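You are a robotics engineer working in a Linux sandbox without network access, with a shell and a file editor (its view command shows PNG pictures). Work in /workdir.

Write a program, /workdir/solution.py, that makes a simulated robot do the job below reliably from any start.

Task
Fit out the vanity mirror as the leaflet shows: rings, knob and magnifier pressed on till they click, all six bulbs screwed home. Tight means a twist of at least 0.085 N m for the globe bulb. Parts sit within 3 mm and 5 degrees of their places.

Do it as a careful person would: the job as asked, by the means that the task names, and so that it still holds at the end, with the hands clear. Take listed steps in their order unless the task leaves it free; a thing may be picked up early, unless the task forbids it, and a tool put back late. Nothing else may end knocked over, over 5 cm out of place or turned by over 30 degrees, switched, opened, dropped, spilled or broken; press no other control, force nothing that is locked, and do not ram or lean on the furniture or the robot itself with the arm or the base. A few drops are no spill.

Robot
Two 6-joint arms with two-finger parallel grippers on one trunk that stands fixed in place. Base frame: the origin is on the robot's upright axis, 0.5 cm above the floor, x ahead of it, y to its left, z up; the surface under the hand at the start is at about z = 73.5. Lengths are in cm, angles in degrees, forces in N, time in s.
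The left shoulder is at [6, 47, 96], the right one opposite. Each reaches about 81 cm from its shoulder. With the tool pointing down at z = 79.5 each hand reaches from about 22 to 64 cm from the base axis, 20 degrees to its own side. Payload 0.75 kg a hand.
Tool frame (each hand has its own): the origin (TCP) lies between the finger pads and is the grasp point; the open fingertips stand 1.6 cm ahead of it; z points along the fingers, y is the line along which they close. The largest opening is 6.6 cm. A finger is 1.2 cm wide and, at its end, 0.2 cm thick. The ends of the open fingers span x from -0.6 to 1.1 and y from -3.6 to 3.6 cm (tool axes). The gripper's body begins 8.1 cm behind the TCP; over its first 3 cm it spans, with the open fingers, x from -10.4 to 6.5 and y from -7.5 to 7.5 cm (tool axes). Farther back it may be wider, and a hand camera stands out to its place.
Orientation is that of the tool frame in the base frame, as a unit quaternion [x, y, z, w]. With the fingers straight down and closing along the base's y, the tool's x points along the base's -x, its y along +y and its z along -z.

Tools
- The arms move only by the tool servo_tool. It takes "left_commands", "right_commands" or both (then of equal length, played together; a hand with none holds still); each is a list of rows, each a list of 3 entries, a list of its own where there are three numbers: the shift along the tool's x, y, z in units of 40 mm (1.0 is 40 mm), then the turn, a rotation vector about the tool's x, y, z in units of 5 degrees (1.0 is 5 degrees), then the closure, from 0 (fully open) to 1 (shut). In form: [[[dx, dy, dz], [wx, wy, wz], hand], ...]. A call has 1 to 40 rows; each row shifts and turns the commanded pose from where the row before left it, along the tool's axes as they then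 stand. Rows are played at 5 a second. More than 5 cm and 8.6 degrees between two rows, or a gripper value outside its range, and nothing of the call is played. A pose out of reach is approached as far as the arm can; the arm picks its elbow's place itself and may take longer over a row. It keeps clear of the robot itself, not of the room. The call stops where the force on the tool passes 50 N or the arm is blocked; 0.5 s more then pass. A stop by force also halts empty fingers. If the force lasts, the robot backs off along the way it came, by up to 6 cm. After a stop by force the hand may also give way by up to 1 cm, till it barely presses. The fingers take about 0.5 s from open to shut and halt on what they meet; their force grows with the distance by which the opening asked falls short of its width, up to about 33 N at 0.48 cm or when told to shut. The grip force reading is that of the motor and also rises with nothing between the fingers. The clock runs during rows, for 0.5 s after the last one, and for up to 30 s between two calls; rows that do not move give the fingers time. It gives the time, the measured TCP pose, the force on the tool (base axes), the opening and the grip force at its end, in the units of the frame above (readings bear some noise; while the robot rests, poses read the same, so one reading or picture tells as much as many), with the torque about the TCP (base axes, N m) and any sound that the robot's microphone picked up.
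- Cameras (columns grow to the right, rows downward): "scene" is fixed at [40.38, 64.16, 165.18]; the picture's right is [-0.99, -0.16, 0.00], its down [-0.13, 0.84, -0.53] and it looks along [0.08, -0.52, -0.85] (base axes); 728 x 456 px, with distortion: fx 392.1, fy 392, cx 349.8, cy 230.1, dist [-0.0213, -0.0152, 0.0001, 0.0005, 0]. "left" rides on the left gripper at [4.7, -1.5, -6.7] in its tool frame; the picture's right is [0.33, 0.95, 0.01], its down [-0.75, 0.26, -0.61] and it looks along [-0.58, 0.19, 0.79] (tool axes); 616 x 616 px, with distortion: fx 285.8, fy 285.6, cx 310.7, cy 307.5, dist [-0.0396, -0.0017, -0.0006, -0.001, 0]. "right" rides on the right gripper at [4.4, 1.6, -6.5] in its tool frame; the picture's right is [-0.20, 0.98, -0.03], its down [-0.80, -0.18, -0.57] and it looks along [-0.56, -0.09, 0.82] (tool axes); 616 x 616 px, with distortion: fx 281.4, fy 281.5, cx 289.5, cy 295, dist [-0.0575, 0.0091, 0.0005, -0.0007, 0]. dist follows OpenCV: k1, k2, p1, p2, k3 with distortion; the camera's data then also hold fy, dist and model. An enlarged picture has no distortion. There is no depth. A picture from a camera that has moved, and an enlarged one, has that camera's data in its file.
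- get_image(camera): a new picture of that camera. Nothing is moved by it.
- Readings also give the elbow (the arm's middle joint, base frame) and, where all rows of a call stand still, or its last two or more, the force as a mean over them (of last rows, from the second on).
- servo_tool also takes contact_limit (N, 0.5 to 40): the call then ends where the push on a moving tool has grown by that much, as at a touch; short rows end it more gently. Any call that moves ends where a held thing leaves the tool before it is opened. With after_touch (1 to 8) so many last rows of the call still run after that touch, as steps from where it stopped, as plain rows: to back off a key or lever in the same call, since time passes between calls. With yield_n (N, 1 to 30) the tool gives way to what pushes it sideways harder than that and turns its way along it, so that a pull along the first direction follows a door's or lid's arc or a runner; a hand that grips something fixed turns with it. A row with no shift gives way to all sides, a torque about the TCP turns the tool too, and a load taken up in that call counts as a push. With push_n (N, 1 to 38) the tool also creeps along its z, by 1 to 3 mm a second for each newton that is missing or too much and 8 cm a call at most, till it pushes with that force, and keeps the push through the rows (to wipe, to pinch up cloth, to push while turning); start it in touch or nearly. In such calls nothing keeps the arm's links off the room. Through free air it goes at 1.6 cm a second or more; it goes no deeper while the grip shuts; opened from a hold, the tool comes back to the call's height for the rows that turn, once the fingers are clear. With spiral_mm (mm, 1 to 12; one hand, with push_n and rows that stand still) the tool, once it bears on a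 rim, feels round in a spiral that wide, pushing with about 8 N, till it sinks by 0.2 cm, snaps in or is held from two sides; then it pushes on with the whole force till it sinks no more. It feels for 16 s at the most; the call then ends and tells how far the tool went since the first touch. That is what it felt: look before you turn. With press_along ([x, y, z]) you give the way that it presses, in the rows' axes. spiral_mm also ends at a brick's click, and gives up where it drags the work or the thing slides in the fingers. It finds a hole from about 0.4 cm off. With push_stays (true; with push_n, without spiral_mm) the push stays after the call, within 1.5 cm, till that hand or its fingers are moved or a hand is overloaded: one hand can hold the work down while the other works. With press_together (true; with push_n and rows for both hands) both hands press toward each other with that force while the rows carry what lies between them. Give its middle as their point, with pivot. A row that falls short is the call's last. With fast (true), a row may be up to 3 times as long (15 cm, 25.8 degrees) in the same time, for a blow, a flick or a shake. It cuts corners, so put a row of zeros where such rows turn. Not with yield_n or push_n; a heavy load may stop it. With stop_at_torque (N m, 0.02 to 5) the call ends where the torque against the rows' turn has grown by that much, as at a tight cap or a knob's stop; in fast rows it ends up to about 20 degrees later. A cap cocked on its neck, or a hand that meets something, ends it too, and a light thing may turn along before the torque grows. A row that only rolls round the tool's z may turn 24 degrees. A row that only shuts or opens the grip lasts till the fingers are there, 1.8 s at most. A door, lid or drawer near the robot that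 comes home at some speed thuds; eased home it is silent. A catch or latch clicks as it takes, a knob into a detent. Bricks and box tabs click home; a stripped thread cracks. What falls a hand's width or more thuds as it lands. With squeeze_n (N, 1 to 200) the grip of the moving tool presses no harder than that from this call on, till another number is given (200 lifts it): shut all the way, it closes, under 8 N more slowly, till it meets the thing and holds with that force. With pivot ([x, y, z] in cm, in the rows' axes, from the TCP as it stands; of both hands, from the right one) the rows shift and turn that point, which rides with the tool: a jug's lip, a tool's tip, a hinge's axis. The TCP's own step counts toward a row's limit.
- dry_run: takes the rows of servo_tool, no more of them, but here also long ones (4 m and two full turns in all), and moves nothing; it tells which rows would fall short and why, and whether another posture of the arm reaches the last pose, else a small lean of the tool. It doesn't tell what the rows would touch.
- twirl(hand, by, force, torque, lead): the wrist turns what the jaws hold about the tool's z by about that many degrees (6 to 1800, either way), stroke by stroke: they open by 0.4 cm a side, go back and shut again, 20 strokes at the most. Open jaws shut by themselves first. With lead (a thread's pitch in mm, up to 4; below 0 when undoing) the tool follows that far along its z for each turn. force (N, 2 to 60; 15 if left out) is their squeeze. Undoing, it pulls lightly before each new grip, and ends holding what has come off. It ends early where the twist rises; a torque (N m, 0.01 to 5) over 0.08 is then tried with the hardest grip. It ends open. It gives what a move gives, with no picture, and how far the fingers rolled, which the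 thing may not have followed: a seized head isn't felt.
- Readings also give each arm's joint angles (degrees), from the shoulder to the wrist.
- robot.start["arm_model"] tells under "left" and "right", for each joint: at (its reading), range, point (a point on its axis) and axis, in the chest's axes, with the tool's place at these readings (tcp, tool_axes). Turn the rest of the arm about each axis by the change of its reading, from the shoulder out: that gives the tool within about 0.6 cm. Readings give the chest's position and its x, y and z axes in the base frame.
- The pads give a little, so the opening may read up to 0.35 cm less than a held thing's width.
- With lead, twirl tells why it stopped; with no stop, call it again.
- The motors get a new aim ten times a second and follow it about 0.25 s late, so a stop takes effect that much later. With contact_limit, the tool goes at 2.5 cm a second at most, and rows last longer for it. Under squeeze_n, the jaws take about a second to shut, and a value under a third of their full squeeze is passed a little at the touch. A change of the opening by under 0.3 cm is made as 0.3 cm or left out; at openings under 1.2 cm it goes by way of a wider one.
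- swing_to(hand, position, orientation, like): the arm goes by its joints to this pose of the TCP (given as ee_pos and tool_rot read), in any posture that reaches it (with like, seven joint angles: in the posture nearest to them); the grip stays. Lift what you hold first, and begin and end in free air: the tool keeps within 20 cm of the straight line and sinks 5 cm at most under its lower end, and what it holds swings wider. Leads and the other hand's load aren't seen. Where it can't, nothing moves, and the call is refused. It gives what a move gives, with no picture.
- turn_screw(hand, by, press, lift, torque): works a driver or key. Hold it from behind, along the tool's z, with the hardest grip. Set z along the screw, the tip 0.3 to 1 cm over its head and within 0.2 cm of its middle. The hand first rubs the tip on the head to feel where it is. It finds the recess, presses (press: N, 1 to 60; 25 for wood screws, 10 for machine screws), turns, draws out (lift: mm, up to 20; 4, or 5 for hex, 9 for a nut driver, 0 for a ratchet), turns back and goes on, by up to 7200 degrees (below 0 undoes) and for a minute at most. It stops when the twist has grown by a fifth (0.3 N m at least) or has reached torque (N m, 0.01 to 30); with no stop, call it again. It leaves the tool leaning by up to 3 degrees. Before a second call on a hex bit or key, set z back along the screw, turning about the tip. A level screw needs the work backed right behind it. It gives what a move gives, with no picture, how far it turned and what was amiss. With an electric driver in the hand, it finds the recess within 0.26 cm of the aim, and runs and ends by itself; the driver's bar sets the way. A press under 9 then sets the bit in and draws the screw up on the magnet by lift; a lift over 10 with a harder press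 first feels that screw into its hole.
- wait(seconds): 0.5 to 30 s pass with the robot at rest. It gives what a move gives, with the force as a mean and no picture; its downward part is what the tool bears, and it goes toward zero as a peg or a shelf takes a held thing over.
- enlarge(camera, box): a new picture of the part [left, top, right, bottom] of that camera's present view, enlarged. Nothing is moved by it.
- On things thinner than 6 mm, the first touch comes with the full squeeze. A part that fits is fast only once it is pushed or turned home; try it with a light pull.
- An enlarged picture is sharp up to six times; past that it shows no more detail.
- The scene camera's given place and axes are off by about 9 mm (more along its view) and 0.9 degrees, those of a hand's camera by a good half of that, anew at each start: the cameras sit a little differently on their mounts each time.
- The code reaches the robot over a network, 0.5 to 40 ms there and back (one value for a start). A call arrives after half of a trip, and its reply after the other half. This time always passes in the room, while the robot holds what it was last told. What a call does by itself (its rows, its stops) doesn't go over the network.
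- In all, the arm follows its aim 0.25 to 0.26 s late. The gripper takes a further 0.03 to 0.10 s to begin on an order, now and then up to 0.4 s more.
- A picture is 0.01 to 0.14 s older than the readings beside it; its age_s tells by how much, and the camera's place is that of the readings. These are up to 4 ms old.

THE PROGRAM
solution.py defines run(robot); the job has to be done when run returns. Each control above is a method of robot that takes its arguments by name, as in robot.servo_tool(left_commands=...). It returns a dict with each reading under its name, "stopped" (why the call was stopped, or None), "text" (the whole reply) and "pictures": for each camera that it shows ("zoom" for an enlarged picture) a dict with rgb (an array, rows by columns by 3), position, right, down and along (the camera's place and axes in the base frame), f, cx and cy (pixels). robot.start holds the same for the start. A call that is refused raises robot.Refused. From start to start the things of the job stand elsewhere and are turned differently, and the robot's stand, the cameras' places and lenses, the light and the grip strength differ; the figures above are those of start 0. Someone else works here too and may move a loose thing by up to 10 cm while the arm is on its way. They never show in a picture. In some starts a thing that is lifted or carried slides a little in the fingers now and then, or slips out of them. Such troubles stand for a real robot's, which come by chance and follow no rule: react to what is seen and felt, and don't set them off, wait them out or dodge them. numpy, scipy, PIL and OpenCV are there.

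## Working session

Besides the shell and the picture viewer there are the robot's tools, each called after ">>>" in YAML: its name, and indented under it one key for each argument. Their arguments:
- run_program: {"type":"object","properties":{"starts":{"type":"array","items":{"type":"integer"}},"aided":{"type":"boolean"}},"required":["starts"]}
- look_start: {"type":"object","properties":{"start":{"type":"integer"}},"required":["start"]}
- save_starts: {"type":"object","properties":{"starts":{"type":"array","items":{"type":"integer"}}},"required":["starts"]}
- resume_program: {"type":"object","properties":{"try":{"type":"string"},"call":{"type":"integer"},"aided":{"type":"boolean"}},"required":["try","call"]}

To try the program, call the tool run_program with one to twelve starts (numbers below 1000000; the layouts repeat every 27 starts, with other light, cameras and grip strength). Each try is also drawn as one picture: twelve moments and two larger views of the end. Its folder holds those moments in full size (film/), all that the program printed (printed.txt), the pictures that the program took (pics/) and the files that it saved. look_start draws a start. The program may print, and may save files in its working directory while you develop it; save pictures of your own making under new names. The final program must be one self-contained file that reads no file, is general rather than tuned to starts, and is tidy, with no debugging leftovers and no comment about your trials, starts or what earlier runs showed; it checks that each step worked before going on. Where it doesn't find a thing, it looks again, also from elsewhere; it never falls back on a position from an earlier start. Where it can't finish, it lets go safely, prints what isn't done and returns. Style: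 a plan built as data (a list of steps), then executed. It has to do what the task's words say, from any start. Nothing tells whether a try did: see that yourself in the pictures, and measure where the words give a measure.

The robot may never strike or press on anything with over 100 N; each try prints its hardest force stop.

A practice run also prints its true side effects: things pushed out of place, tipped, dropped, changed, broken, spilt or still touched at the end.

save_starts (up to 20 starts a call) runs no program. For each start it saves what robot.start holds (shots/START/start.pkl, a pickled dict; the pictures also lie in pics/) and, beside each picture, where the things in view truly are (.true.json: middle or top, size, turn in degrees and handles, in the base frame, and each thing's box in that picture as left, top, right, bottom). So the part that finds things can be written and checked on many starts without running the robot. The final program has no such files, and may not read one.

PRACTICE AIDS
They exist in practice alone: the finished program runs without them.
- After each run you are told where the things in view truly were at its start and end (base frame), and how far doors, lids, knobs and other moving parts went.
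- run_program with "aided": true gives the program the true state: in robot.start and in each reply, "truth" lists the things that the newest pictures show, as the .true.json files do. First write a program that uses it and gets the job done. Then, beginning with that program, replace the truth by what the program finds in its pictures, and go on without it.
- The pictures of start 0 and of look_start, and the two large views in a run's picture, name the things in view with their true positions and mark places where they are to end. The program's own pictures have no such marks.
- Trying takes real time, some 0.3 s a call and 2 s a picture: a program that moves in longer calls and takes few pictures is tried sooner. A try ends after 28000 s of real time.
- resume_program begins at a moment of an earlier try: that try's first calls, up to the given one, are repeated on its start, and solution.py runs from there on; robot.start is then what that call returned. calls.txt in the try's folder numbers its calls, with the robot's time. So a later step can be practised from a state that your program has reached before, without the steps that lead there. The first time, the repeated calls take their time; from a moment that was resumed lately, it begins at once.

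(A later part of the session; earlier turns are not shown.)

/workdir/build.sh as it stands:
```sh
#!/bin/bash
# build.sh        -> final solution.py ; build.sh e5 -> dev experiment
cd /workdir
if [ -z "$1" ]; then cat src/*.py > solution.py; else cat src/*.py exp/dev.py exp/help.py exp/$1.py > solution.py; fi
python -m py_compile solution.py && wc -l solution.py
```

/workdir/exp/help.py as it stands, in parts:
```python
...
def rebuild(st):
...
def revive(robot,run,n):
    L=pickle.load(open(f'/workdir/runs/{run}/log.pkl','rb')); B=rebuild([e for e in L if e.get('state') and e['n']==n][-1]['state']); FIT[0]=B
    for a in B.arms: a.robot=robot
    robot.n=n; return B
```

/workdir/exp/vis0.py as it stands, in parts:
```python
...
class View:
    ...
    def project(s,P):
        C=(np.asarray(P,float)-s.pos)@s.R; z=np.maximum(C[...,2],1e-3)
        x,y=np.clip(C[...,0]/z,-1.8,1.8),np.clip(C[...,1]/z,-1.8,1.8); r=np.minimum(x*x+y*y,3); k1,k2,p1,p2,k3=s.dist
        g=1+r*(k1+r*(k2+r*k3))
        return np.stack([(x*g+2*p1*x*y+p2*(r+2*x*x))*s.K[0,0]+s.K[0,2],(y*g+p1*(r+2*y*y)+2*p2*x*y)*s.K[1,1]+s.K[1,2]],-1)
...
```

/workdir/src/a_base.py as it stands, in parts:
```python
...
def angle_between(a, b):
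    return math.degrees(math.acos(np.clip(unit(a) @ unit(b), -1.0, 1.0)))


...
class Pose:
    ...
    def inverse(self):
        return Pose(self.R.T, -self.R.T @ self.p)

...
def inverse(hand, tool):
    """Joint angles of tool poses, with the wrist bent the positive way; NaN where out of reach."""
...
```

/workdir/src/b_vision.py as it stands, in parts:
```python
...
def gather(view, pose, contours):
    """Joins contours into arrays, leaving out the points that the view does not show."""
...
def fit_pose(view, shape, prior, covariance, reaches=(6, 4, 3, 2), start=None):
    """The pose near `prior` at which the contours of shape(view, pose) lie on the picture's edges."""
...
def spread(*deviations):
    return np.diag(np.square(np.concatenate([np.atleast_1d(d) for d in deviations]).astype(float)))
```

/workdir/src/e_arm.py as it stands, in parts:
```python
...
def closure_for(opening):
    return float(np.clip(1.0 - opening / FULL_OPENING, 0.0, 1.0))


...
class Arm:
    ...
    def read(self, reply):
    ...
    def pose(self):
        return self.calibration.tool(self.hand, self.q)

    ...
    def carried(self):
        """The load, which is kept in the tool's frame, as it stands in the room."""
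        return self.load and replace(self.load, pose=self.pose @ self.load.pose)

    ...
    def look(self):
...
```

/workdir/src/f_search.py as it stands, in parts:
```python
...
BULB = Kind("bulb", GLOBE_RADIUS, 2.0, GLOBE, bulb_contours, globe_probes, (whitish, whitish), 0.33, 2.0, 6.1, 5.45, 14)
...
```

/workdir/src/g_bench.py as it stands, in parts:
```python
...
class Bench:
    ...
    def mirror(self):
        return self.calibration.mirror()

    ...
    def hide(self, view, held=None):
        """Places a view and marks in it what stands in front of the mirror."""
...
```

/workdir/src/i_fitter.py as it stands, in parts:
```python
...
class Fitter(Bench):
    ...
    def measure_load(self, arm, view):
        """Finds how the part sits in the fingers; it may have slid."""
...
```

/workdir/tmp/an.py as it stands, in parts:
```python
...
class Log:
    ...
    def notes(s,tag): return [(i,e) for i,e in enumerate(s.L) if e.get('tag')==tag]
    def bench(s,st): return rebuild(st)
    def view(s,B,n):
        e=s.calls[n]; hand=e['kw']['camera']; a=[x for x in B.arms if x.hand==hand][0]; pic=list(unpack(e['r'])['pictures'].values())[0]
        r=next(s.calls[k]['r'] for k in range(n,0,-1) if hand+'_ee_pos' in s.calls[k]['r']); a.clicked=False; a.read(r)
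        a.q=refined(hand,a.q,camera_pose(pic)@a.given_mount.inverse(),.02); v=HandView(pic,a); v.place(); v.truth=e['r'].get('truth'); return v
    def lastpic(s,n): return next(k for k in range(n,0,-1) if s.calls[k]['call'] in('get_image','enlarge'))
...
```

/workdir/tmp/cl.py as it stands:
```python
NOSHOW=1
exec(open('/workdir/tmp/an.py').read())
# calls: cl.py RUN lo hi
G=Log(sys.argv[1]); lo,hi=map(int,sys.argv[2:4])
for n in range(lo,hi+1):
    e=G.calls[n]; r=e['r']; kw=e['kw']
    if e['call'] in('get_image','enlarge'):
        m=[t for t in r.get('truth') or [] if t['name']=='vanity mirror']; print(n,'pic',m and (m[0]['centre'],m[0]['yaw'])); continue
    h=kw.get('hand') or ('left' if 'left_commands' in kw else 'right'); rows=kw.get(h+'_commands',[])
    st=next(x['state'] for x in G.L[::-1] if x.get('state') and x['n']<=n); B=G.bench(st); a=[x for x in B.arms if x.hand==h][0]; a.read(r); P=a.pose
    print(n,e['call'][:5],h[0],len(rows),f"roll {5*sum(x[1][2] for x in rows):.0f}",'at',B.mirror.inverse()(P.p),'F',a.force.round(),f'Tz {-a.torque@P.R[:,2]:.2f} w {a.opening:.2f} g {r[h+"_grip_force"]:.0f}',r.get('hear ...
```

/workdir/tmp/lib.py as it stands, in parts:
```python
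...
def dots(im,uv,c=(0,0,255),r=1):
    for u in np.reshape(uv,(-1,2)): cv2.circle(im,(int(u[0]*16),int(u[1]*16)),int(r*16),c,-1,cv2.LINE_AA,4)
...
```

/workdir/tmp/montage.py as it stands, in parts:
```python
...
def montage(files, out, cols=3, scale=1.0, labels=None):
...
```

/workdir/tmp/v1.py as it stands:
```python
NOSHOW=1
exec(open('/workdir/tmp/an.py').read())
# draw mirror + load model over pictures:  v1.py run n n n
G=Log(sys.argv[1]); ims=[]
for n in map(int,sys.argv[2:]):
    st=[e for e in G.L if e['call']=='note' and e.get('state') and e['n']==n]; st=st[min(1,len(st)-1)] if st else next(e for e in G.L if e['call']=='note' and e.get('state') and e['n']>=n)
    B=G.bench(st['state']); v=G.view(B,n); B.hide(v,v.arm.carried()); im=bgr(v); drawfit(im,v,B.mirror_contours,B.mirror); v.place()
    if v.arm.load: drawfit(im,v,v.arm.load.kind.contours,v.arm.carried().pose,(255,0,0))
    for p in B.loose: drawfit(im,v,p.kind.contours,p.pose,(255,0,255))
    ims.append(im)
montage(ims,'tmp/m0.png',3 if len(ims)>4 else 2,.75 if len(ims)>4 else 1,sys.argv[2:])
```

```bash
cd /workdir && python tmp/an.py 028_start227 740 790 | cut -c1-200
```

```text
Traceback (most recent call last):
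  File "/workdir/tmp/an.py", line 37, in <module>
    G=Log(sys.argv[1]); G.show(*map(int,sys.argv[2:4]))
                        ~~~~~~^^^^^^^^^^^^^^^^^^^^^^^^^
  File "/workdir/tmp/an.py", line 33, in show
    elif t in('<bulb_height','<tighten'): print(e['n'],' ',t[1:],round(R,3),f'{last[2]:.2f}')
                                                                               ^^^^
UnboundLocalError: cannot access local variable 'last' where it is not associated with a value
```

```bash
cd /workdir && sed -i 's/        depth=0$/        depth=0; last=(0,0,0,0); m0=0/' tmp/an.py && python tmp/an.py 028_start227 742 792 | cut -c1-200; python tmp/cl.py 028_start227 757 786 | cut -c1-200
```

```text
742   tighten 0.557 0.00
748  mirror True 0.94 102 [ 0.02 -0.02  0.   -0.06]
748   bulb_height 4.587 0.98
748 == bulb [-11.6   0.5] t 1358
748 move 5.1 left [59.19 33.81 75.74] lean 30  
754  locate 0.97 [ 0.06 -0.02  0.02 -5.41  3.21 -5.01]
759  load 0.94 84 [ 0.07  0.02  0.02  0.4   0.56 -0.63] w3.63
759   put_on
763  mirror True 0.87 350 [ 0.   -0.03  0.01 -0.02]
763  load 0.82 80 [-0.01  0.01  0.   -0.13  1.09 -0.39] w3.63
766  mirror True 0.80 310 [-0.01  0.01  0.01 -0.05]
766  load 0.74 73 [ 0.   -0.01  0.    0.31 -0.39  0.45] w3.63
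769  mirror True 0.87 303 [-0.04  0.06  0.01  0.03]
769  load 0.80 66 [ 0.01 -0.02  0.02  0.06 -0.32  0.72] w3.63
771  screw left lean 8 [np.float64(-168.0), np.float64(168.0)]
776  mirror True 0.91 201 [ 0.01 -0.04 -0.    0.08]
779  mirror True 0.92 221 [ 0.    0.01 -0.    0.  ]
779   bulb_height 5.437 0.96
784 !screw the fingers missed the bulb
784   recover
757 servo l 6 roll 0 at [-40.92   5.74  -0.77] F [-3.  1.  2.] Tz 0.05 w 3.63 g 13  
758 servo l 7 roll -1 at [-40.86   5.9    5.09] F [-0. -0. -3.] Tz 0.01 w 3.63 g 13  
759 pic []
760 servo l 14 roll 6 at [-18.01   2.65  13.27] F [-12.   5.   0.] Tz 0.03 w 3.63 g 12  
761 swing l 0 roll 0 at [-17.84   2.79  13.27] F [-12.   6.  -0.] Tz -0.03 w 3.63 g 13  
762 servo l 4 roll 0 at [-17.65   2.91  13.53] F [-6.  3.  0.] Tz 0.04 w 3.63 g 12  
763 pic []
764 servo l 6 roll 1 at [-11.41   0.36  12.51] F [13. -6. -2.] Tz -0.01 w 3.63 g 12  
765 servo l 6 roll -3 at [-11.39   0.37   8.37] F [ 2. -1.  2.] Tz 0.04 w 3.63 g 14  
766 pic []
767 servo l 6 roll 1 at [-11.45   0.17   5.87] F [-4.  2.  3.] Tz 0.07 w 3.63 g 13  
768 servo l 4 roll 1 at [-11.46   0.18   5.87] F [-12.   7.   2.] Tz 0.15 w 3.63 g 12  
769 pic []
770 servo l 3 roll 0 at [-11.32   0.36   5.89] F [-11.   6.   2.] Tz 0.01 w 5.21 g 0  
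771 servo l 7 roll 3 at [-13.81   1.34   9.83] F [-2.  1. -4.] Tz -0.03 w 5.21 g 0  
772 servo l 5 roll 0 at [-13.93   1.38  14.93] F [11. -6. -1.] Tz 0.01 w 5.21 g 0  
773 servo l 20 roll -90 at [-11.63   0.34  13.66] F [ 10. -10.   0.] Tz -0.01 w 5.21 g 0  
774 swing l 0 roll 0 at [-11.61   0.37  13.81] F [ 2. -2. -1.] Tz -0.03 w 5.21 g 0  
775 servo l 4 roll 0 at [-11.57   0.42  12.26] F [-6.  7.  0.] Tz 0.01 w 5.21 g 0  
776 pic []
777 servo l 3 roll 0 at [-11.58   0.49  11.92] F [ 2. -2.  1.] Tz 0.02 w 6.60 g 0  
778 servo l 4 roll 0 at [-11.73   0.31  10.46] F [ 10. -10.   0.] Tz -0.01 w 6.60 g 0  
779 pic []
780 servo l 3 roll 0 at [-11.71   0.32  10.36] F [ 10. -10.  -0.] Tz 0.00 w 5.19 g 0  
781 servo l 9 roll -0 at [-11.52   0.49   5.29] F [0. 1. 2.] Tz -0.03 w 5.19 g 0  
782 servo l 31 roll 167 at [-11.61   0.29   4.79] F [-7.  6.  2.] Tz 0.00 w 3.30 g 3  
783 servo l 40 roll -0 at [-11.65   0.26   4.59] F [ 4. -4.  1.] Tz -0.02 w 0.04 g 0  
784 servo l 1 roll 0 at [-11.65   0.26   4.59] F [ 4. -4.  1.] Tz -0.00 w 0.04 g 0  
785 servo l 3 roll 0 at [-11.66   0.25   4.49] F [ 5. -4.  1.] Tz 0.02 w 1.65 g 0  
786 servo l 8 roll 0 at [-11.75   0.36  15.19] F [-3.  3. -3.] Tz 0.01 w 1.65 g 0  
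```

```bash
cd /workdir && rm -f tmp/m0.png && python tmp/v1.py 028_start227 766 769 776 779 && python - <<'E'
NOSHOW=1
exec(open('/workdir/tmp/an.py').read())
G=Log('028_start227')
for n in range(754,810):
    e=G.calls[n]
    if e['call']=='get_image':
        t=e['r'].get('truth')
        if t:
            for x in (t if isinstance(t,list) else [y for v in t.values() for y in v]):
                if 'bulb' in str(x.get('name','')) or 'mirror' in str(x.get('name','')): 
                    if n in (769,779,789,790,791): print(n,{k:v for k,v in x.items() if k not in('box','size')})
print(G.calls[782]['r']); print(G.calls[783]['r']); print(G.calls[782]['kw']); print(G.calls[783]['kw'])
E
```

```text
{'stopped': None, 't': 1415.7, 'left_ee_pos': [48.44, 4.35, 81.49], 'left_tool_rot': [0.959, -0.269, 0.073, 0.052], 'left_wrist_force': [-7.1, 6.5, 1.5], 'left_torque': [-0.01, -0.08, 0.01], 'left_grip_width': 3.3, 'left_grip_force': 3.4, 'left_joint angles': [44.8, 53.6, 0.0, 51.7, 1.2, 64.5, -167.0], 'left_elbow': [25.59, 27.51, 109.02], 'right_ee_pos': [41.87, -47.11, 97.92], 'right_tool_rot': [0.003, 1.0, -0.001, -0.001], 'right_wrist_force': [0.2, 1.0, 2.0], 'right_torque': [-0.01, 0.17, 0.0], 'right_grip_width': 6.6, 'right_grip_force': 0.1, 'right_joint angles': [-0.1, 1.9, 0.0, 103.3, -0.1, 74.8, 0.2], 'right_elbow': [13.0, -47.01, 125.79], "left joints allow a turn about the tool's z of": [0.0, -340.0], 'chest position': [-0.0, 0.01, 96.0], 'chest axes': [[1.0, 0.0, 0.0], [0.0, 1.0, 0.0], [0.0, 0.0, 1.0]], 'pictures': {}}
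{'stopped': None, 't': 1427.7, 'left_ee_pos': [48.42, 4.39, 81.29], 'left_tool_rot': [0.96, -0.265, 0.073, 0.051], 'left_wrist_force': [3.6, -3.6, 1.3], 'left_torque': [0.11, 0.1, -0.02], 'left_grip_width': 0.04, 'left_grip_force': 0.1, 'left_joint angles': [44.8, 53.6, 0.0, 52.0, 1.1, 64.2, -166.5], 'left_elbow': [25.59, 27.51, 109.02], 'right_ee_pos': [41.86, -47.11, 97.92], 'right_tool_rot': [0.003, 1.0, -0.001, -0.001], 'right_wrist_force': [-0.5, 0.0, 1.6], 'right_torque': [-0.01, 0.15, 0.02], 'right_grip_width': 6.6, 'right_grip_force': 0.0, 'right_joint angles': [-0.1, 1.9, 0.0, 103.3, -0.1, 74.8, 0.2], 'right_elbow': [13.0, -47.01, 125.79], "left joints allow a turn about the tool's z of": [0.0, -340.0], 'chest position': [-0.0, 0.01, 96.0], 'chest axes': [[1.0, 0.0, 0.0], [0.0, 1.0, 0.0], [0.0, 0.0, 1.0]], 'pictures': {}}
{'left_commands': [[[0.0, 0.0, 0.0], [0.0, 0.0, np.float64(-4.1655387366392995)], 0.2151515151515152], [[0.0, 0.0, 0.0], [0.0, 0.0, np.float64(-4.1655387366392995)], 0.2151515151515152], [[0.0, 0.0, 0.0], [0.0, 0.0, np.float64(-4.1655387366392995)], 0.2151515151515152], [[0.0, 0.0, 0.0], [0.0, 0.0, np.float64(-4.1655387366392995)], 0.2151515151515152], [[0.0, 0.0, 0.0], [0.0, 0.0, np.float64(-4.1655387366392995)], 0.2151515151515152], [[0.0, 0.0, 0.0], [0.0, 0.0, np.float64(-4.1655387366392995)], 0.2151515151515152], [[0.0, 0.0, 0.0], [0.0, 0.0, np.float64(-4.1655387366392995)], 0.2151515151515152], [[0.0, 0.0, 0.0], [0.0, 0.0, np.float64(-4.1655387366392995)], 0.2151515151515152], [[0.0, 0.0, 0.0], [0.0, 0.0, 0.0], 0.2151515151515152], [[0.0, 0.0, 0.0], [0.0, 0.0, 0.0], 1.0], [[0.0, 0.0, 0.0], [0.0, 0.0, 0.0], 1.0], [[0.0, 0.0, 0.0], [0.0, 0.0, 0.0], 1.0], [[0.0, 0.0, 0.0], [0.0, 0.0, 0.0], 1.0], [[0.0, 0.0, 0.0], [0.0, 0.0, 0.0], 1.0], [[0.0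, 0.0, 0.0], [0.0, 0.0, np.float64(4.1655387366392995)], 1.0], [[0.0, 0.0, 0.0], [0.0, 0.0, np.float64(4.1655387366392995)], 1.0], [[0.0, 0.0, 0.0], [0.0, 0.0, np.float64(4.1655387366392995)], 1.0], [[0.0, 0.0, 0.0], [0.0, 0.0, np.float64(4.1655387366392995)], 1.0], [[0.0, 0.0, 0.0], [0.0, 0.0, np.float64(4.1655387366392995)], 1.0], [[0.0, 0.0, 0.0], [0.0, 0.0, np.float64(4.1655387366392995)], 1.0], [[0.0, 0.0, 0.0], [0.0, 0.0, np.float64(4.1655387366392995)], 1.0], [[0.0, 0.0, 0.0], [0.0, 0.0, np.float64(4.1655387366392995)], 1.0], [[0.0, 0.0, 0.0], [0.0, 0.0, np.float64(4.1655387366392995)], 1.0], [[0.0, 0.0, 0.0], [0.0, 0.0, np.float64(4.1655387366392995)], 1.0], [[0.0, 0.0, 0.0], [0.0, 0.0, np.float64(4.1655387366392995)], 1.0], [[0.0, 0.0, 0.0], [0.0, 0.0, np.float64(4.1655387366392995)], 1.0], [[0.0, 0.0, 0.0], [0.0, 0.0, np.float64(4.1655387366392995)], 1.0], [[0.0, 0.0, 0.0], [0.0, 0.0, np.float64(4.1655387366392995)], 1.0], [[0.0, 0.0, 0.0], [0.0, 0.0, np.float64(4.1655387366392995)], 1.0], [[0.0, 0.0, 0.0], [0.0, 0.0, np.float64(4.1655387366392995)], 1.0], [[0.0, 0.0, 0.0], [0.0, 0.0, 0.0], 1.0]], 'squeeze_n': 4.5}
{'left_commands': [[[0.0, 0.0, 0.0], [0.0, 0.0, 0.0], 0.2151515151515152], [[0.0, 0.0, 0.0], [0.0, 0.0, 0.0], 0.2151515151515152], [[0.0, 0.0, 0.0], [0.0, 0.0, np.float64(-4.1655387366392995)], 0.2151515151515152], [[0.0, 0.0, 0.0], [0.0, 0.0, np.float64(-4.1655387366392995)], 0.2151515151515152], [[0.0, 0.0, 0.0], [0.0, 0.0, np.float64(-4.1655387366392995)], 0.2151515151515152], [[0.0, 0.0, 0.0], [0.0, 0.0, np.float64(-4.1655387366392995)], 0.2151515151515152], [[0.0, 0.0, 0.0], [0.0, 0.0, np.float64(-4.1655387366392995)], 0.2151515151515152], [[0.0, 0.0, 0.0], [0.0, 0.0, np.float64(-4.1655387366392995)], 0.2151515151515152], [[0.0, 0.0, 0.0], [0.0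, 0.0, np.float64(-4.1655387366392995)], 0.2151515151515152], [[0.0, 0.0, 0.0], [0.0, 0.0, np.float64(-4.1655387366392995)], 0.2151515151515152], [[0.0, 0.0, 0.0], [0.0, 0.0, np.float64(-4.1655387366392995)], 0.2151515151515152], [[0.0, 0.0, 0.0], [0.0, 0.0, np.float64(-4.1655387366392995)], 0.2151515151515152], [[0.0, 0.0, 0.0], [0.0, 0.0, np.float64(-4.1655387366392995)], 0.2151515151515152], [[0.0, 0.0, 0.0], [0.0, 0.0, np.float64(-4.1655387366392995)], 0.2151515151515152], [[0.0, 0.0, 0.0], [0.0, 0.0, np.float64(-4.1655387366392995)], 0.2151515151515152], [[0.0, 0.0, 0.0], [0.0, 0.0, np.float64(-4.1655387366392995)], 0.2151515151515152], [[0.0, 0.0, 0.0], [0.0, 0.0, np.float64(-4.1655387366392995)], 0.2151515151515152], [[0.0, 0.0, 0.0], [0.0, 0.0, np.float64(-4.1655387366392995)], 0.2151515151515152], [[0.0, 0.0, 0.0], [0.0, 0.0, 0.0], 0.2151515151515152], [[0.0, 0.0, 0.0], [0.0, 0.0, 0.0], 1.0], [[0.0, 0.0, 0.0], [0.0, 0.0, 0.0], 1.0], [[0.0, 0.0, 0.0], [0.0, 0.0, 0.0], 1.0], [[0.0, 0.0, 0.0], [0.0, 0.0, 0.0], 1.0], [[0.0, 0.0, 0.0], [0.0, 0.0, 0.0], 1.0], [[0.0, 0.0, 0.0], [0.0, 0.0, np.float64(4.1655387366392995)], 1.0], [[0.0, 0.0, 0.0], [0.0, 0.0, np.float64(4.1655387366392995)], 1.0], [[0.0, 0.0, 0.0], [0.0, 0.0, np.float64(4.1655387366392995)], 1.0], [[0.0, 0.0, 0.0], [0.0, 0.0, np.float64(4.1655387366392995)], 1.0], [[0.0, 0.0, 0.0], [0.0, 0.0, np.float64(4.1655387366392995)], 1.0], [[0.0, 0.0, 0.0], [0.0, 0.0, np.float64(4.1655387366392995)], 1.0], [[0.0, 0.0, 0.0], [0.0, 0.0, np.float64(4.1655387366392995)], 1.0], [[0.0, 0.0, 0.0], [0.0, 0.0, np.float64(4.1655387366392995)], 1.0], [[0.0, 0.0, 0.0], [0.0, 0.0, np.float64(4.1655387366392995)], 1.0], [[0.0, 0.0, 0.0], [0.0, 0.0, np.float64(4.1655387366392995)], 1.0], [[0.0, 0.0, 0.0], [0.0, 0.0, np.float64(4.1655387366392995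)], 1.0], [[0.0, 0.0, 0.0], [0.0, 0.0, np.float64(4.1655387366392995)], 1.0], [[0.0, 0.0, 0.0], [0.0, 0.0, np.float64(4.1655387366392995)], 1.0], [[0.0, 0.0, 0.0], [0.0, 0.0, np.float64(4.1655387366392995)], 1.0], [[0.0, 0.0, 0.0], [0.0, 0.0, np.float64(4.1655387366392995)], 1.0], [[0.0, 0.0, 0.0], [0.0, 0.0, np.float64(4.1655387366392995)], 1.0]], 'squeeze_n': 4.5}
```

View /workdir/tmp/m0.png

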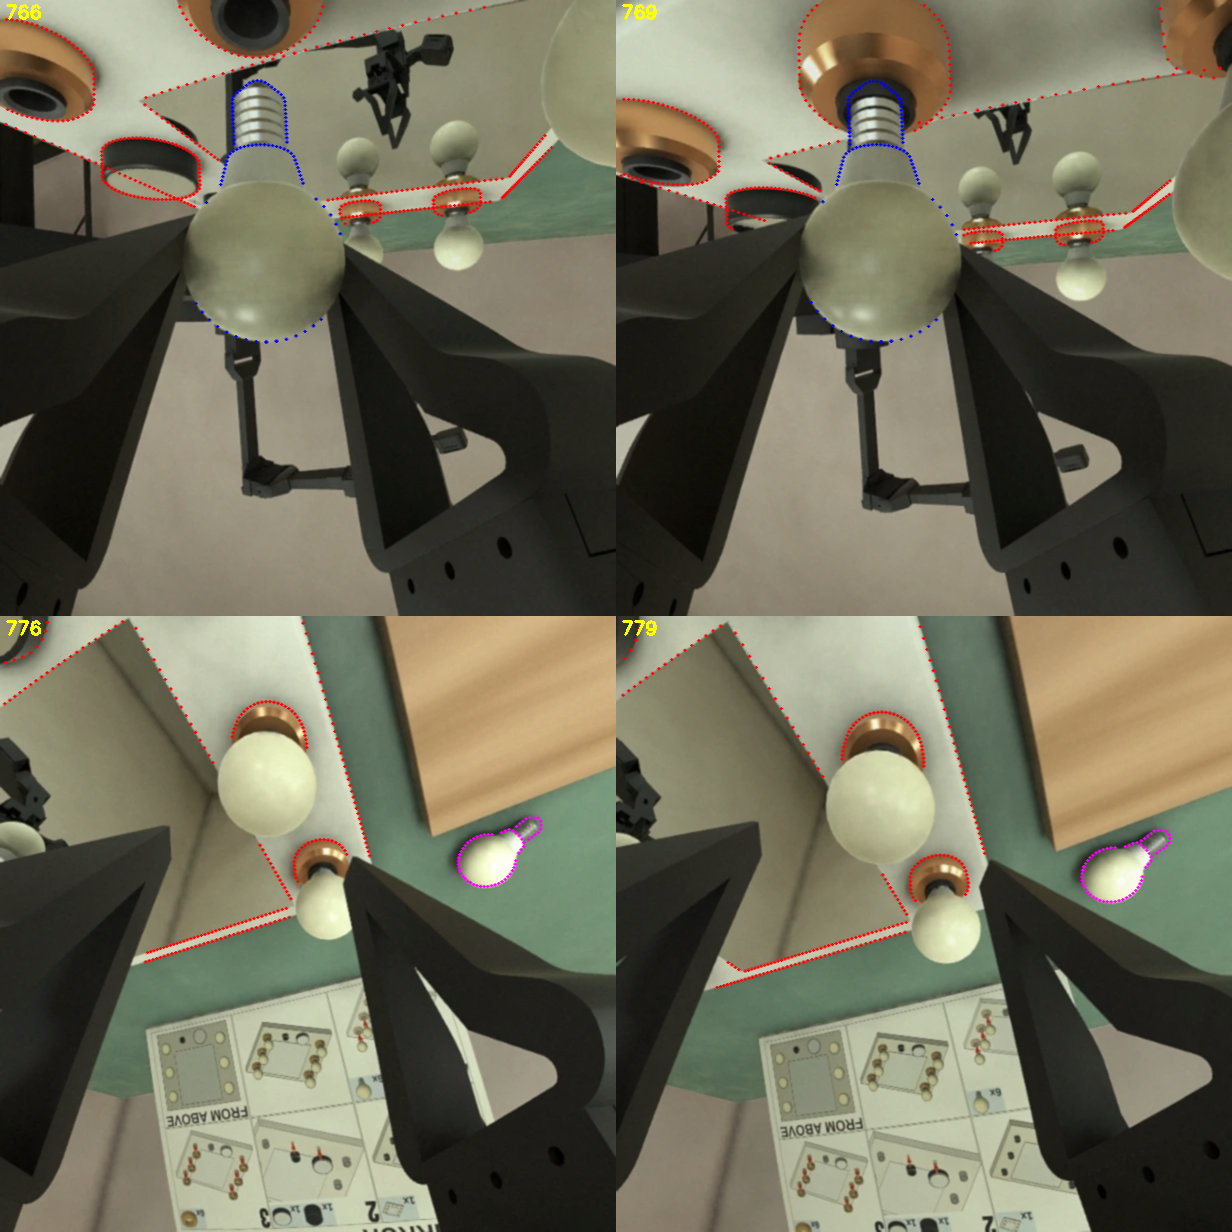

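```bash
cd /workdir && cat tmp/cl.py; cat > tmp/fs.py <<'E'
NOSHOW=1
exec(open('/workdir/tmp/an.py').read())
rows=[]
for d in sys.argv[1:]:
    G=Log(d)
    for i,e in G.notes('<screwing_pose'):
        R=e['result']; lean=math.degrees(math.acos(-R[1][2,2]))
        b=next((x for x in G.L[i:] if x.get('tag') in('<bulb_height','!bulb_height')),None)
        if not b or b['tag'][0]=='!' or b['result']<5.2: continue
        B=G.bench(b['state']); a=[x for x in B.arms if x.hand==R[0][1]][0]; seat=b['args'][2][2]; n=b['n']; out=[]
        for k in (n+2,n+3,n+4):
            r=G.calls[k]['r']
            if 't' not in r or a.hand+'_ee_pos' not in r: break
            a.read(r); g=a.pose.inverse()(B.mirror(seat)+Z*b['result']); out+= [*g,a.opening]
        rows.append((d[-3:],n,lean,b['result'],out))
rows.sort(key=lambda r:r[4][7])
for r in rows[:14]+rows[-5:]: print(r[0],r[1],round(r[2]),round(r[3],2),np.array(r[4]))
A=np.array([r[4][:8] for r in rows]); print(len(A),A.mean(0),A.std(0))
E
python tmp/fs.py runs/027* runs/028*
```

```text
NOSHOW=1
exec(open('/workdir/tmp/an.py').read())
# calls: cl.py RUN lo hi
G=Log(sys.argv[1]); lo,hi=map(int,sys.argv[2:4])
for n in range(lo,hi+1):
    e=G.calls[n]; r=e['r']; kw=e['kw']
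    if e['call'] in('get_image','enlarge'):
        m=[t for t in r.get('truth') or [] if t['name']=='vanity mirror']; print(n,'pic',m and (m[0]['centre'],m[0]['yaw'])); continue
    h=kw.get('hand') or ('left' if 'left_commands' in kw else 'right'); rows=kw.get(h+'_commands',[])
    st=next(x['state'] for x in G.L[::-1] if x.get('state') and x['n']<=n); B=G.bench(st); a=[x for x in B.arms if x.hand==h][0]; a.read(r); P=a.pose
    print(n,e['call'][:5],h[0],len(rows),f"roll {5*sum(x[1][2] for x in rows):.0f}",'at',B.mirror.inverse()(P.p),'F',a.force.round(),f'Tz {-a.torque@P.R[:,2]:.2f} w {a.opening:.2f} g {r[h+"_grip_force"]:.0f}',r.get('heard') or '',(r.get('stopped') or '')[:60])
223 503 8 5.43 [-0.2  -0.03 -0.7   5.2   0.61 -0.03 -1.52  3.2   1.02 -0.07 -2.2   3.16]
238 627 15 5.4 [-0.42  0.12 -0.83  5.22  0.36  0.43 -1.24  3.26  0.93  0.53 -1.52  3.29]
226 608 0 5.48 [ 0.09  0.03 -0.19  5.15  0.17  0.06 -1.17  3.28  0.37  0.05 -1.38  3.31]
228 764 8 5.4 [-0.05  0.11 -0.36  5.2   0.26  0.09 -1.18  3.28  0.45  0.22 -1.49  3.28]
222 672 0 5.4 [-0.22  0.45 -0.86  5.18  0.16 -0.   -1.25  3.29  0.64  0.12 -1.55  3.25]
227 779 8 5.44 [ 0.02  0.07 -0.15  5.19  0.28 -0.04 -0.62  3.3   0.35 -0.   -0.81  0.04]
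231 822 8 5.41 [ 0.11 -0.08 -0.11  5.17  0.27  0.04 -0.9   3.33  0.51  0.1  -1.05  3.36]
220 507 0 5.43 [ 0.11 -0.1  -0.14  5.2   0.4   0.08 -1.    3.34  0.62  0.13 -1.25  3.34]
222 564 15 5.44 [ 0.59  0.38 -0.25  5.21 -0.02 -0.   -0.81  3.35  0.02 -0.06 -0.63  5.15]
226 678 0 5.43 [ 0.05  0.04 -0.19  5.15  0.09  0.05 -0.79  3.35  0.34  0.12 -0.98  3.38]
226 815 0 5.44 [ 0.11  0.09 -0.01  5.18  0.15 -0.05 -0.81  3.35  0.25 -0.01 -1.09  3.35]
265 536 15 5.4 [-0.1  -0.03 -0.47  5.21 -0.33  0.27 -0.94  3.35  0.47  0.25 -0.94  3.4 ]
221 694 0 5.45 [ 0.1  -0.07 -0.35  5.2   0.24  0.02 -0.8   3.36  0.38  0.02 -0.92  3.4 ]
223 612 0 5.36 [ 0.07 -0.3  -0.13  5.2   0.41  0.08 -0.75  3.36  0.26  0.1  -0.87  3.44]
230 626 15 5.44 [ 0.23 -0.02  0.03  5.18 -0.16 -0.05 -0.5   3.6   0.04 -0.   -0.67  3.56]
221 471 20 5.41 [ 0.21 -0.12  0.08  5.2   0.44  0.02 -0.11  3.61  0.4   0.01 -0.15  3.63]
239 641 30 5.4 [ 0.09  0.04  0.01  5.18  0.08 -0.   -0.09  3.62 -0.07 -0.01 -0.37  3.46]
265 725 25 5.42 [ 0.12  0.03 -0.11  5.21  0.02 -0.   -0.39  3.62 -0.15  0.02 -0.59  3.43]
227 1118 15 5.4 [ 0.09  0.19  0.05  5.15  0.12  0.04 -0.38  3.63 -0.04 -0.   -0.65  3.41]
106 [ 0.1   0.01 -0.13  5.19  0.14  0.02 -0.67  3.45] [0.12 0.14 0.17 0.02 0.17 0.07 0.23 0.08]
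```

```bash
cd /workdir && cat > exp/e18.py <<'E'
def main(robot):
    f=revive(robot,'028_start227',779); robot.n=781
    for a in f.arms: a.read(robot.start); a.clicked=False
    a=f.arms[0]; a.closure=closure_for(BULB.opening)
    def row(dz=0,w=0,c=1.0,n=1): return [[[0,0,dz/4],[0,0,w/5],c]]*n
    def go(rows,**k): a.read(robot.servo_tool(left_commands=rows,**k)); print(f.mirror.inverse()(a.pose.p),a.opening,a.force); a.look()
    go(row(0,-20.83,.215,8)+row(0,0,.215),squeeze_n=4.5)
    go(row(n=5),squeeze_n=4.5)
    for k in range(7): go(row(0,20.83,1,2),squeeze_n=4.5)
E
./build.sh e18
```

```text
2028 solution.py
```

>>> resume_program:
  try: "028_start227"
  call: 781
  aided: true

```text
start 227: the program ran to its end; ended at 1421 s after 18 calls; force stops 0; side effects: van bulb2 is still touched; picture: runs/029_start227/film.png
truly, at the start (base frame, cm): 
truly, at the end (base frame, cm): 
[-11.73   0.25   4.45] 5.19 [-0.6  1.  -1.1]
[-11.88   0.24   4.45] 3.32 [0.07 0.24 0.42]
[-12.08   0.41   4.35] 3.32 [-1.3  4.3  0. ]
[-12.05   0.58   4.35] 3.32 [ 6.8 -4.7  0. ]
[-11.74   0.38   4.4 ] 3.39 [-3.6  2.   0.5]
[-11.6    0.26   4.44] 3.39 [ 3.3 -4.   4.5]
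[-11.52   0.1    4.37] 3.39 [-3.4  3.6  0. ]
[-11.55   0.01   4.34] 3.41 [-1.8  1.4 -0.6]
[-11.66  -0.11   4.29] 3.41 [-3.1  3.7  0.1]
calls 799 pics 9 t 1421 cpu 1
```

```bash
cd /workdir && cat > exp/e18.py <<'E'
def main(robot):
    f=revive(robot,'028_start227',779); robot.n=781
    for a in f.arms: a.read(robot.start); a.clicked=False
    a=f.arms[0]; a.closure=closure_for(BULB.opening)
    def row(dz=0,w=0,c=1.0,n=1): return [[[0,0,dz/4],[0,0,w/5],c]]*n
    def go(rows,**k): a.read(robot.servo_tool(left_commands=rows,**k)); print(f.mirror.inverse()(a.pose.p),a.opening,a.force,a.stopped)
    print(f.mirror.inverse()(a.pose.p))
    go(row(0,0,.215,3),squeeze_n=4.5)
    go(row(0,0,.215,9),squeeze_n=4.5)
    go(row(n=5),squeeze_n=4.5)
    for k in range(7): go(row(-.25,0,1,2),squeeze_n=4.5)
E
./build.sh e18
```

```text
2030 solution.py
```

>>> resume_program:
  try: "028_start227"
  call: 781
  aided: true

```text
start 227: the program ran to its end; ended at 1420 s after 10 calls; force stops 0; side effects: van bulb2 is still touched; picture: runs/030_start227/film.png
truly, at the start (base frame, cm): 
truly, at the end (base frame, cm): 
[-11.52   0.46   5.28]
[-11.52   0.46   5.28] 5.19 [0.07 0.61 1.92] None
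[-11.52   0.46   5.28] 5.19 [0.   0.49 1.99] None
[-11.6    0.45   5.05] 3.52 [-5.25  5.77  1.37] None
[-11.59   0.46   5.06] 3.52 [ 5.5 -4.8  2.5] None
[-11.61   0.45   5.07] 3.52 [ 15.1 -13.6   1.7] None
[-11.66   0.37   5.06] 3.52 [ 13.4 -12.6  -2.2] None
[-11.74   0.22   5.05] 3.52 [ 13.9 -14.3  -4.7] None
[-11.87  -0.03   5.08] 3.52 [ 15.7 -15.9  -5.5] None
[-12.12  -0.37   5.45] 3.52 [ 3.3 -3.7 -2.8] None
[-12.12  -0.4    6.  ] 3.52 [ 6.8 -6.1 -2.7] None
calls 791 pics 0 t 1420 cpu 0
```

View /workdir/runs/030_start227/film.png

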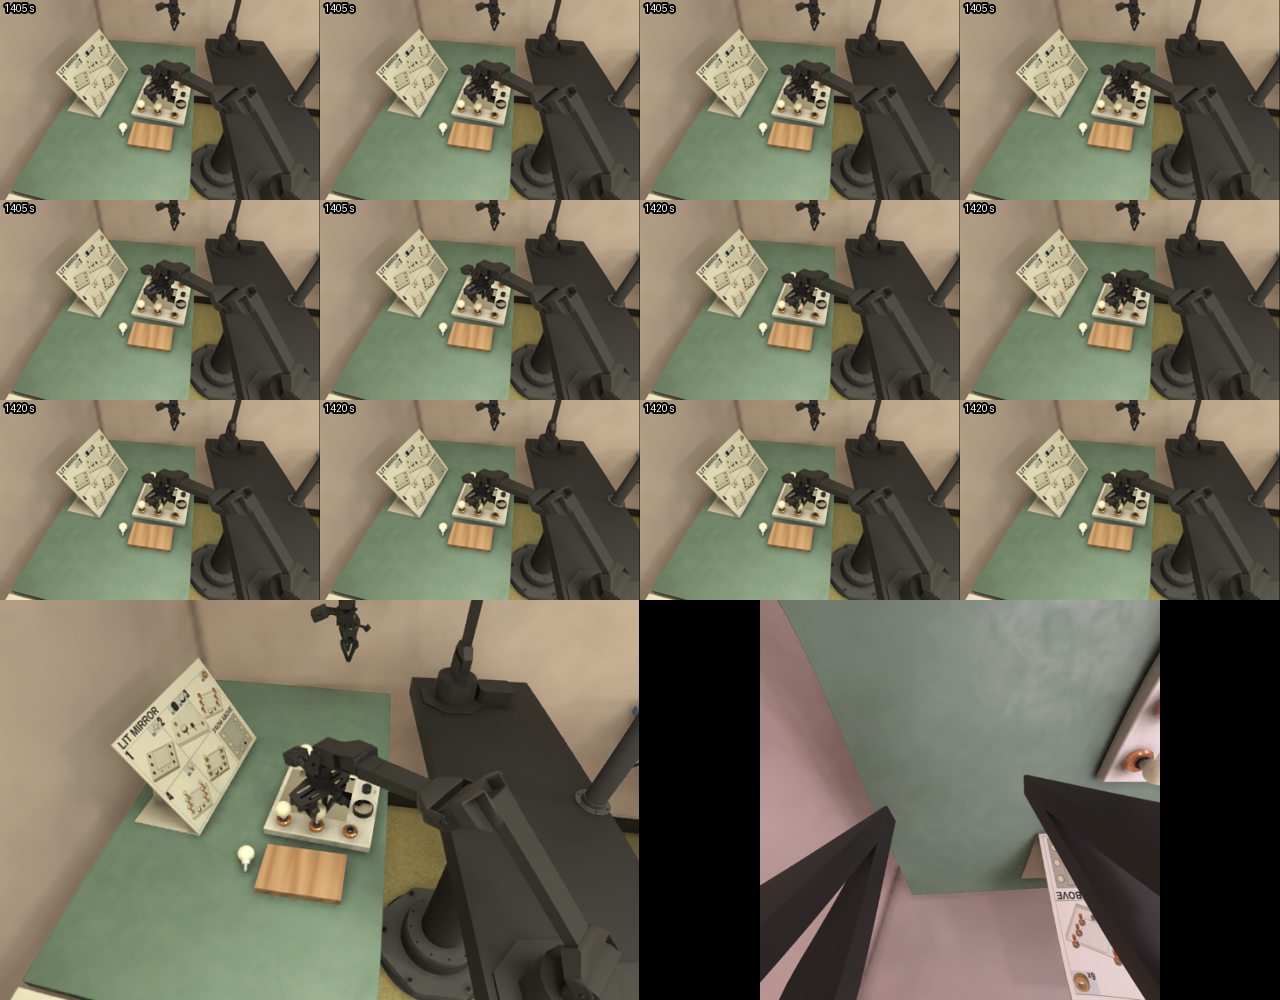

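```bash
cd /workdir && cat > exp/e18.py <<'E'
def main(robot):
    f=revive(robot,'028_start227',779); robot.n=781
    for a in f.arms: a.read(robot.start); a.clicked=False
    a=f.arms[0]; a.closure=closure_for(BULB.opening); m0=f.mirror
    def row(dz=0,w=0,c=1.0,n=1): return [[[0,0,dz/4],[0,0,w/5],c]]*n
    def go(rows,**k): a.read(robot.servo_tool(left_commands=rows,**k)); print(f.mirror.inverse()(a.pose.p),a.opening,a.force,a.stopped)
    def see():
        v=a.look(); f.hide(v); fit=fit_pose(v,f.mirror_contours,m0,spread([1]*3,[4]*3),(24,18,14,10,8,6,4,3,2,2)); print('mirror',fit.support,m0.inverse()(fit.pose([-11.6,.5,0])))
    go(row(n=5),squeeze_n=4.5); see()
    go(row(-.25,0,1,14),squeeze_n=4.5); see()
    go(row(-.25,0,1,4),squeeze_n=4.5); see()
E
./build.sh e18
```

```text
2030 solution.py
```

>>> resume_program:
  try: "028_start227"
  call: 781
  aided: true

```text
start 227: the program ran to its end; ended at 1415 s after 6 calls; force stops 0; side effects: van bulb2 is still touched; picture: runs/031_start227/film.png
truly, at the start (base frame, cm): 
truly, at the end (base frame, cm): 
[-11.58   0.44   5.04] 3.54 [-4.22  4.27  1.71] None
mirror 0.7189460476787954 [-11.59   0.93  -0.  ]
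[-12.02  -0.19   5.03] 3.41 [-0.6  0.2  0. ] stopped in row 11 (left hand): the held thing left the tool; the commanded pose is now the measured one
mirror 0.5330788804071246 [-11.53   0.65   0.33]
[-12.09  -0.27   5.01] 3.41 [ 6.4 -7.1  0. ] None
mirror 0.5275288092189501 [-11.51   0.67   0.29]
calls 787 pics 3 t 1415 cpu 1
```

```bash
cd /workdir && python tmp/an.py 028_start227 480 520 | cut -c1-160; rm -f tmp/m0.png; python - <<'E'
NOSHOW=1
exec(open('/workdir/tmp/an.py').read())
G=Log('028_start227'); print([n for n in range(480,520) if G.calls[n]['call']=='get_image'])
E
```

```text
482  mirror True 0.86 435 [-0.01 -0.02  0.   -0.03]
482   bulb_height 4.548 0.98
482 == bulb [11.6 -8. ] t 853
482 move 5.1 left [33.08 17.82 75.7 ] lean 30  
490  locate 0.77 [-0.02  0.03  0.1   0.51  0.3  -3.34]
495  load 0.59 44 [ 0.01 -0.03  0.02  0.27 -1.4  -0.21] w3.63
495   put_on
500  mirror True 0.81 404 [-0.01  0.01 -0.01  0.02]
500  load 0.32 25 [0. 0. 0. 0. 0. 0.] w3.63
503  mirror True 0.84 270 [-0.  0. -0. -0.]
503  load 0.41 30 [0. 0. 0. 0. 0. 0.] w3.63
510  mirror True 0.82 413 [ 0.01  0.02 -0.   -0.  ]
510  load 0.42 37 [0. 0. 0. 0. 0. 0.] w3.63
513  mirror True 0.82 262 [-0.01 -0.03 -0.01 -0.03]
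513  load 0.43 34 [0. 0. 0. 0. 0. 0.] w3.63
[482, 490, 495, 500, 503, 510, 513]
```

```bash
cd /workdir && rm -f tmp/m0.png; python tmp/v1.py 028_start227 490 495 500 513
```

```text
(no output)
```

View /workdir/tmp/m0.png

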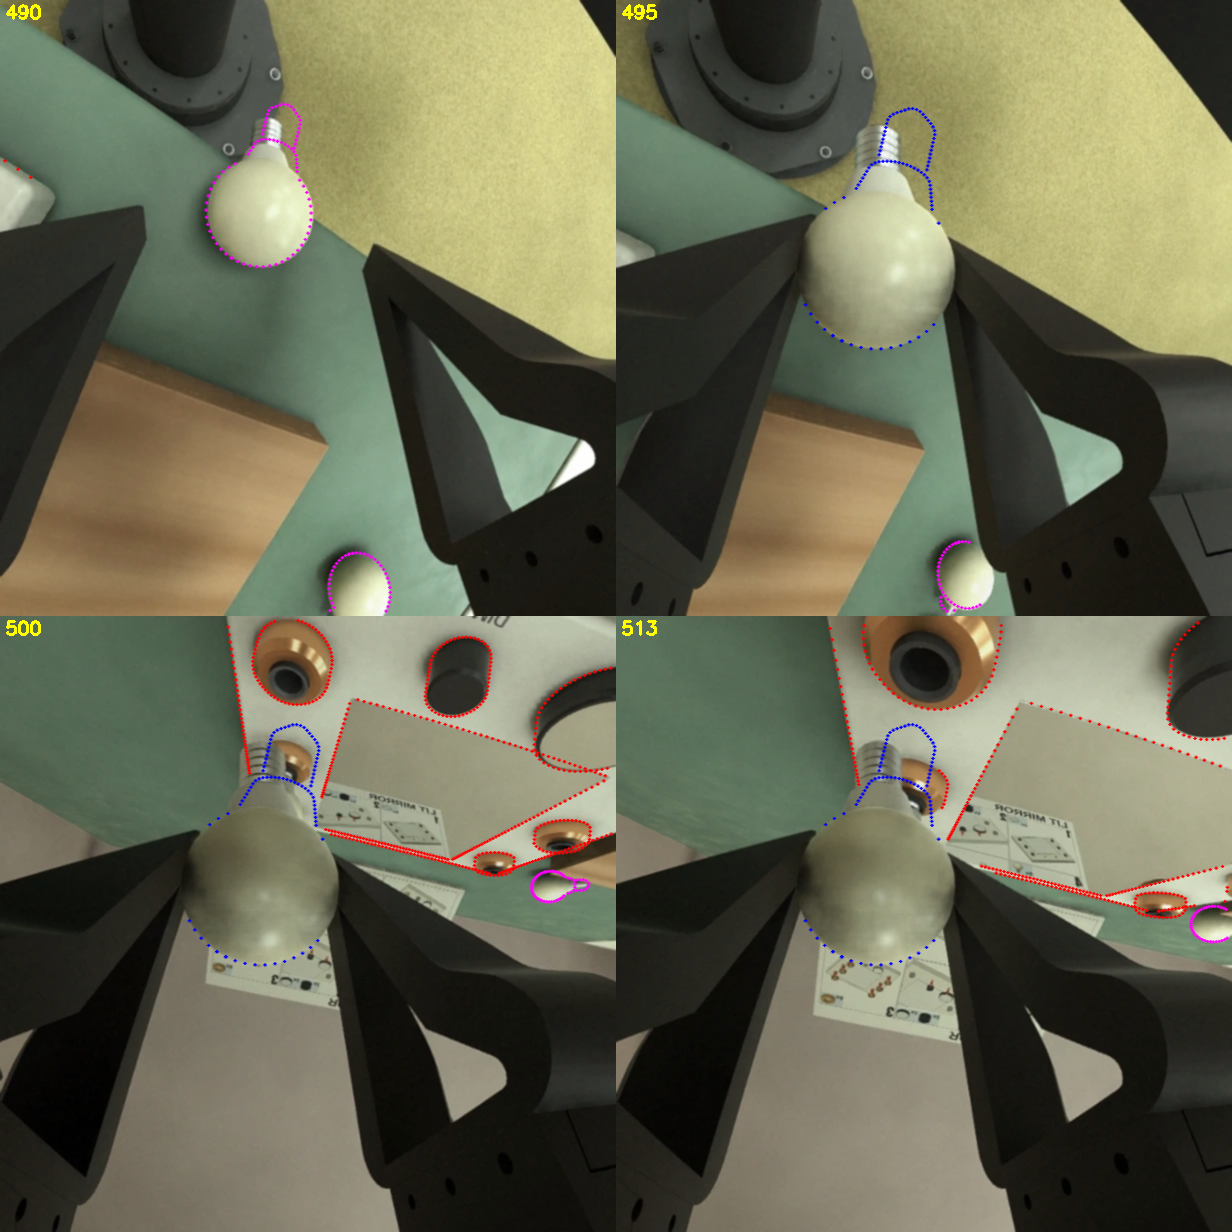

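```bash
cd /workdir && cat > tmp/ml.py <<'E'
NOSHOW=1
exec(open('/workdir/tmp/an.py').read())
cases=[];import collections; S=collections.defaultdict(list)
for d in sys.argv[1:]:
    G=Log(d); out=[]
    for i,e in G.notes('>measure_load'):
        fits=[]
        for x in G.L[i+1:]:
            if x.get('tag')=='<fit_pose': fits.append(x['result'][2])
            if x.get('tag') in('<measure_load','!measure_load'): break
        if not fits: continue
        k=e['args'][1][4][1]; S[k].append(max(fits))
        if max(fits)<.7:
            out.append(f"{e['n']}{k[0]}{max(fits):.2f}"); n=G.lastpic(e['n']); hand=e['args'][1][1]
            cases.append(dict(run=d,n=n,state=e['state'],hand=hand,calls={k:G.calls[k] for k in range(n-1,n+1)},support=max(fits)))
    print(d[-3:],' '.join(out))
for k,v in S.items(): print(k,len(v),np.percentile(v,[1,5,25,50,75]))
pickle.dump(cases,open('tmp/loadcases.pkl','wb'))
E
python tmp/ml.py runs/027* runs/028*
```

```text
217 351r0.30 356r0.51 358r0.48 362r0.42
218 628b0.63 687b0.68
220 
222 131r0.68 735b0.65
238 615b0.69 860b0.67 986b0.55 991b0.59
239 108m0.66 949b0.67
221 433b0.60 437b0.63 750b0.69
223 
225 114k0.62 193r0.68 705b0.66
226 201r0.38 204r0.36 336r0.41 338r0.48 345r0.50 347r0.53 355r0.48 357r0.56 364r0.56 366r0.54 373r0.51
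227 233r0.70 495b0.63 500b0.46 503b0.41 510b0.46 513b0.43 521b0.53 524b0.49 532b0.47 535b0.40 543b0.45 546b0.46 554b0.53
228 290r0.67 328r0.64 390b0.69 393b0.68 549b0.53 554b0.61 754b0.69 863b0.60 868b0.57
229 321r0.67 323r0.63 330r0.59 332r0.61 464b0.55 468b0.58 507b0.61 776b0.61 781b0.68
230 238r0.35 240r0.38 368b0.66 445b0.68
231 592b0.68 877b0.61
232 463r0.47 525r0.70
244 154r0.41 157r0.54 164r0.37 167r0.39 174r0.33 177r0.44 184r0.45 187r0.38 371r0.69 375r0.70
265 421b0.46 802b0.61 807b0.70 908b0.65 913b0.63
knob 72 [0.68 0.78 0.93 0.97 1.  ]
magnifier 70 [0.7  0.79 0.83 0.87 0.91]
ring 577 [0.38 0.64 0.89 0.96 0.98]
bulb 562 [0.46 0.64 0.78 0.85 0.91]
```

```bash
cd /workdir && cat > tmp/ml2.py <<'E'
NOSHOW=1
exec(open('/workdir/tmp/an.py').read())
import time
cases=pickle.load(open('tmp/loadcases.pkl','rb')); ims=[];labs=[]
kinds=sys.argv[1]; lim=float(sys.argv[2]); sl=slice(*map(int,sys.argv[3:6])) if len(sys.argv)>3 else slice(None)
for c in [c for c in cases if c['support']<lim and [a for a in c['state']['arms'] if a[1]==c['hand']][0][4][1][0] in kinds][sl]:
    G=Log.__new__(Log); G.calls=c['calls']; B=rebuild(c['state']); v=G.view(B,c['n']); a=v.arm; P0=a.carried().pose; t=time.time()
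    try: B.measure_load(a,v)
    except Trouble as e: print(e); continue
    t=time.time()-t; P=a.carried().pose; k=a.load.kind
    s0=fit_pose(v,k.contours,P,spread([.001]*6),(2,)).support
    cc=v.project(P([0,0,-1.2 if k is BULB else .6])).astype(int); s=1.2; h=125
    im=cv2.resize(bgr(v),None,fx=s,fy=s,interpolation=cv2.INTER_CUBIC)
    for Q,col in((P0,(0,0,255)),(P,(255,128,0))): dots(im,(v.project(Q(gather(v,Q,k.contours(v,Q))[0]))+.5)*s-.5,col,1 if Q is P else 0)
    ims.append(im[max(int((cc[1]-h)*s),0):int((cc[1]+h)*s),int((cc[0]-h)*s):int((cc[0]+h)*s)]); labs.append(f"{c['run'][-3:]}:{c['n']} {s0:.2f} {angle_between(P.R[:,2],P0.R[:,2]):.0f}")
print(len(ims),t)
montage(ims,'tmp/m0.png',5,1,labs)
E
rm -f tmp/m0.png; python tmp/ml2.py r .62 0 40 2
```

```text
14 0.032100677490234375
```

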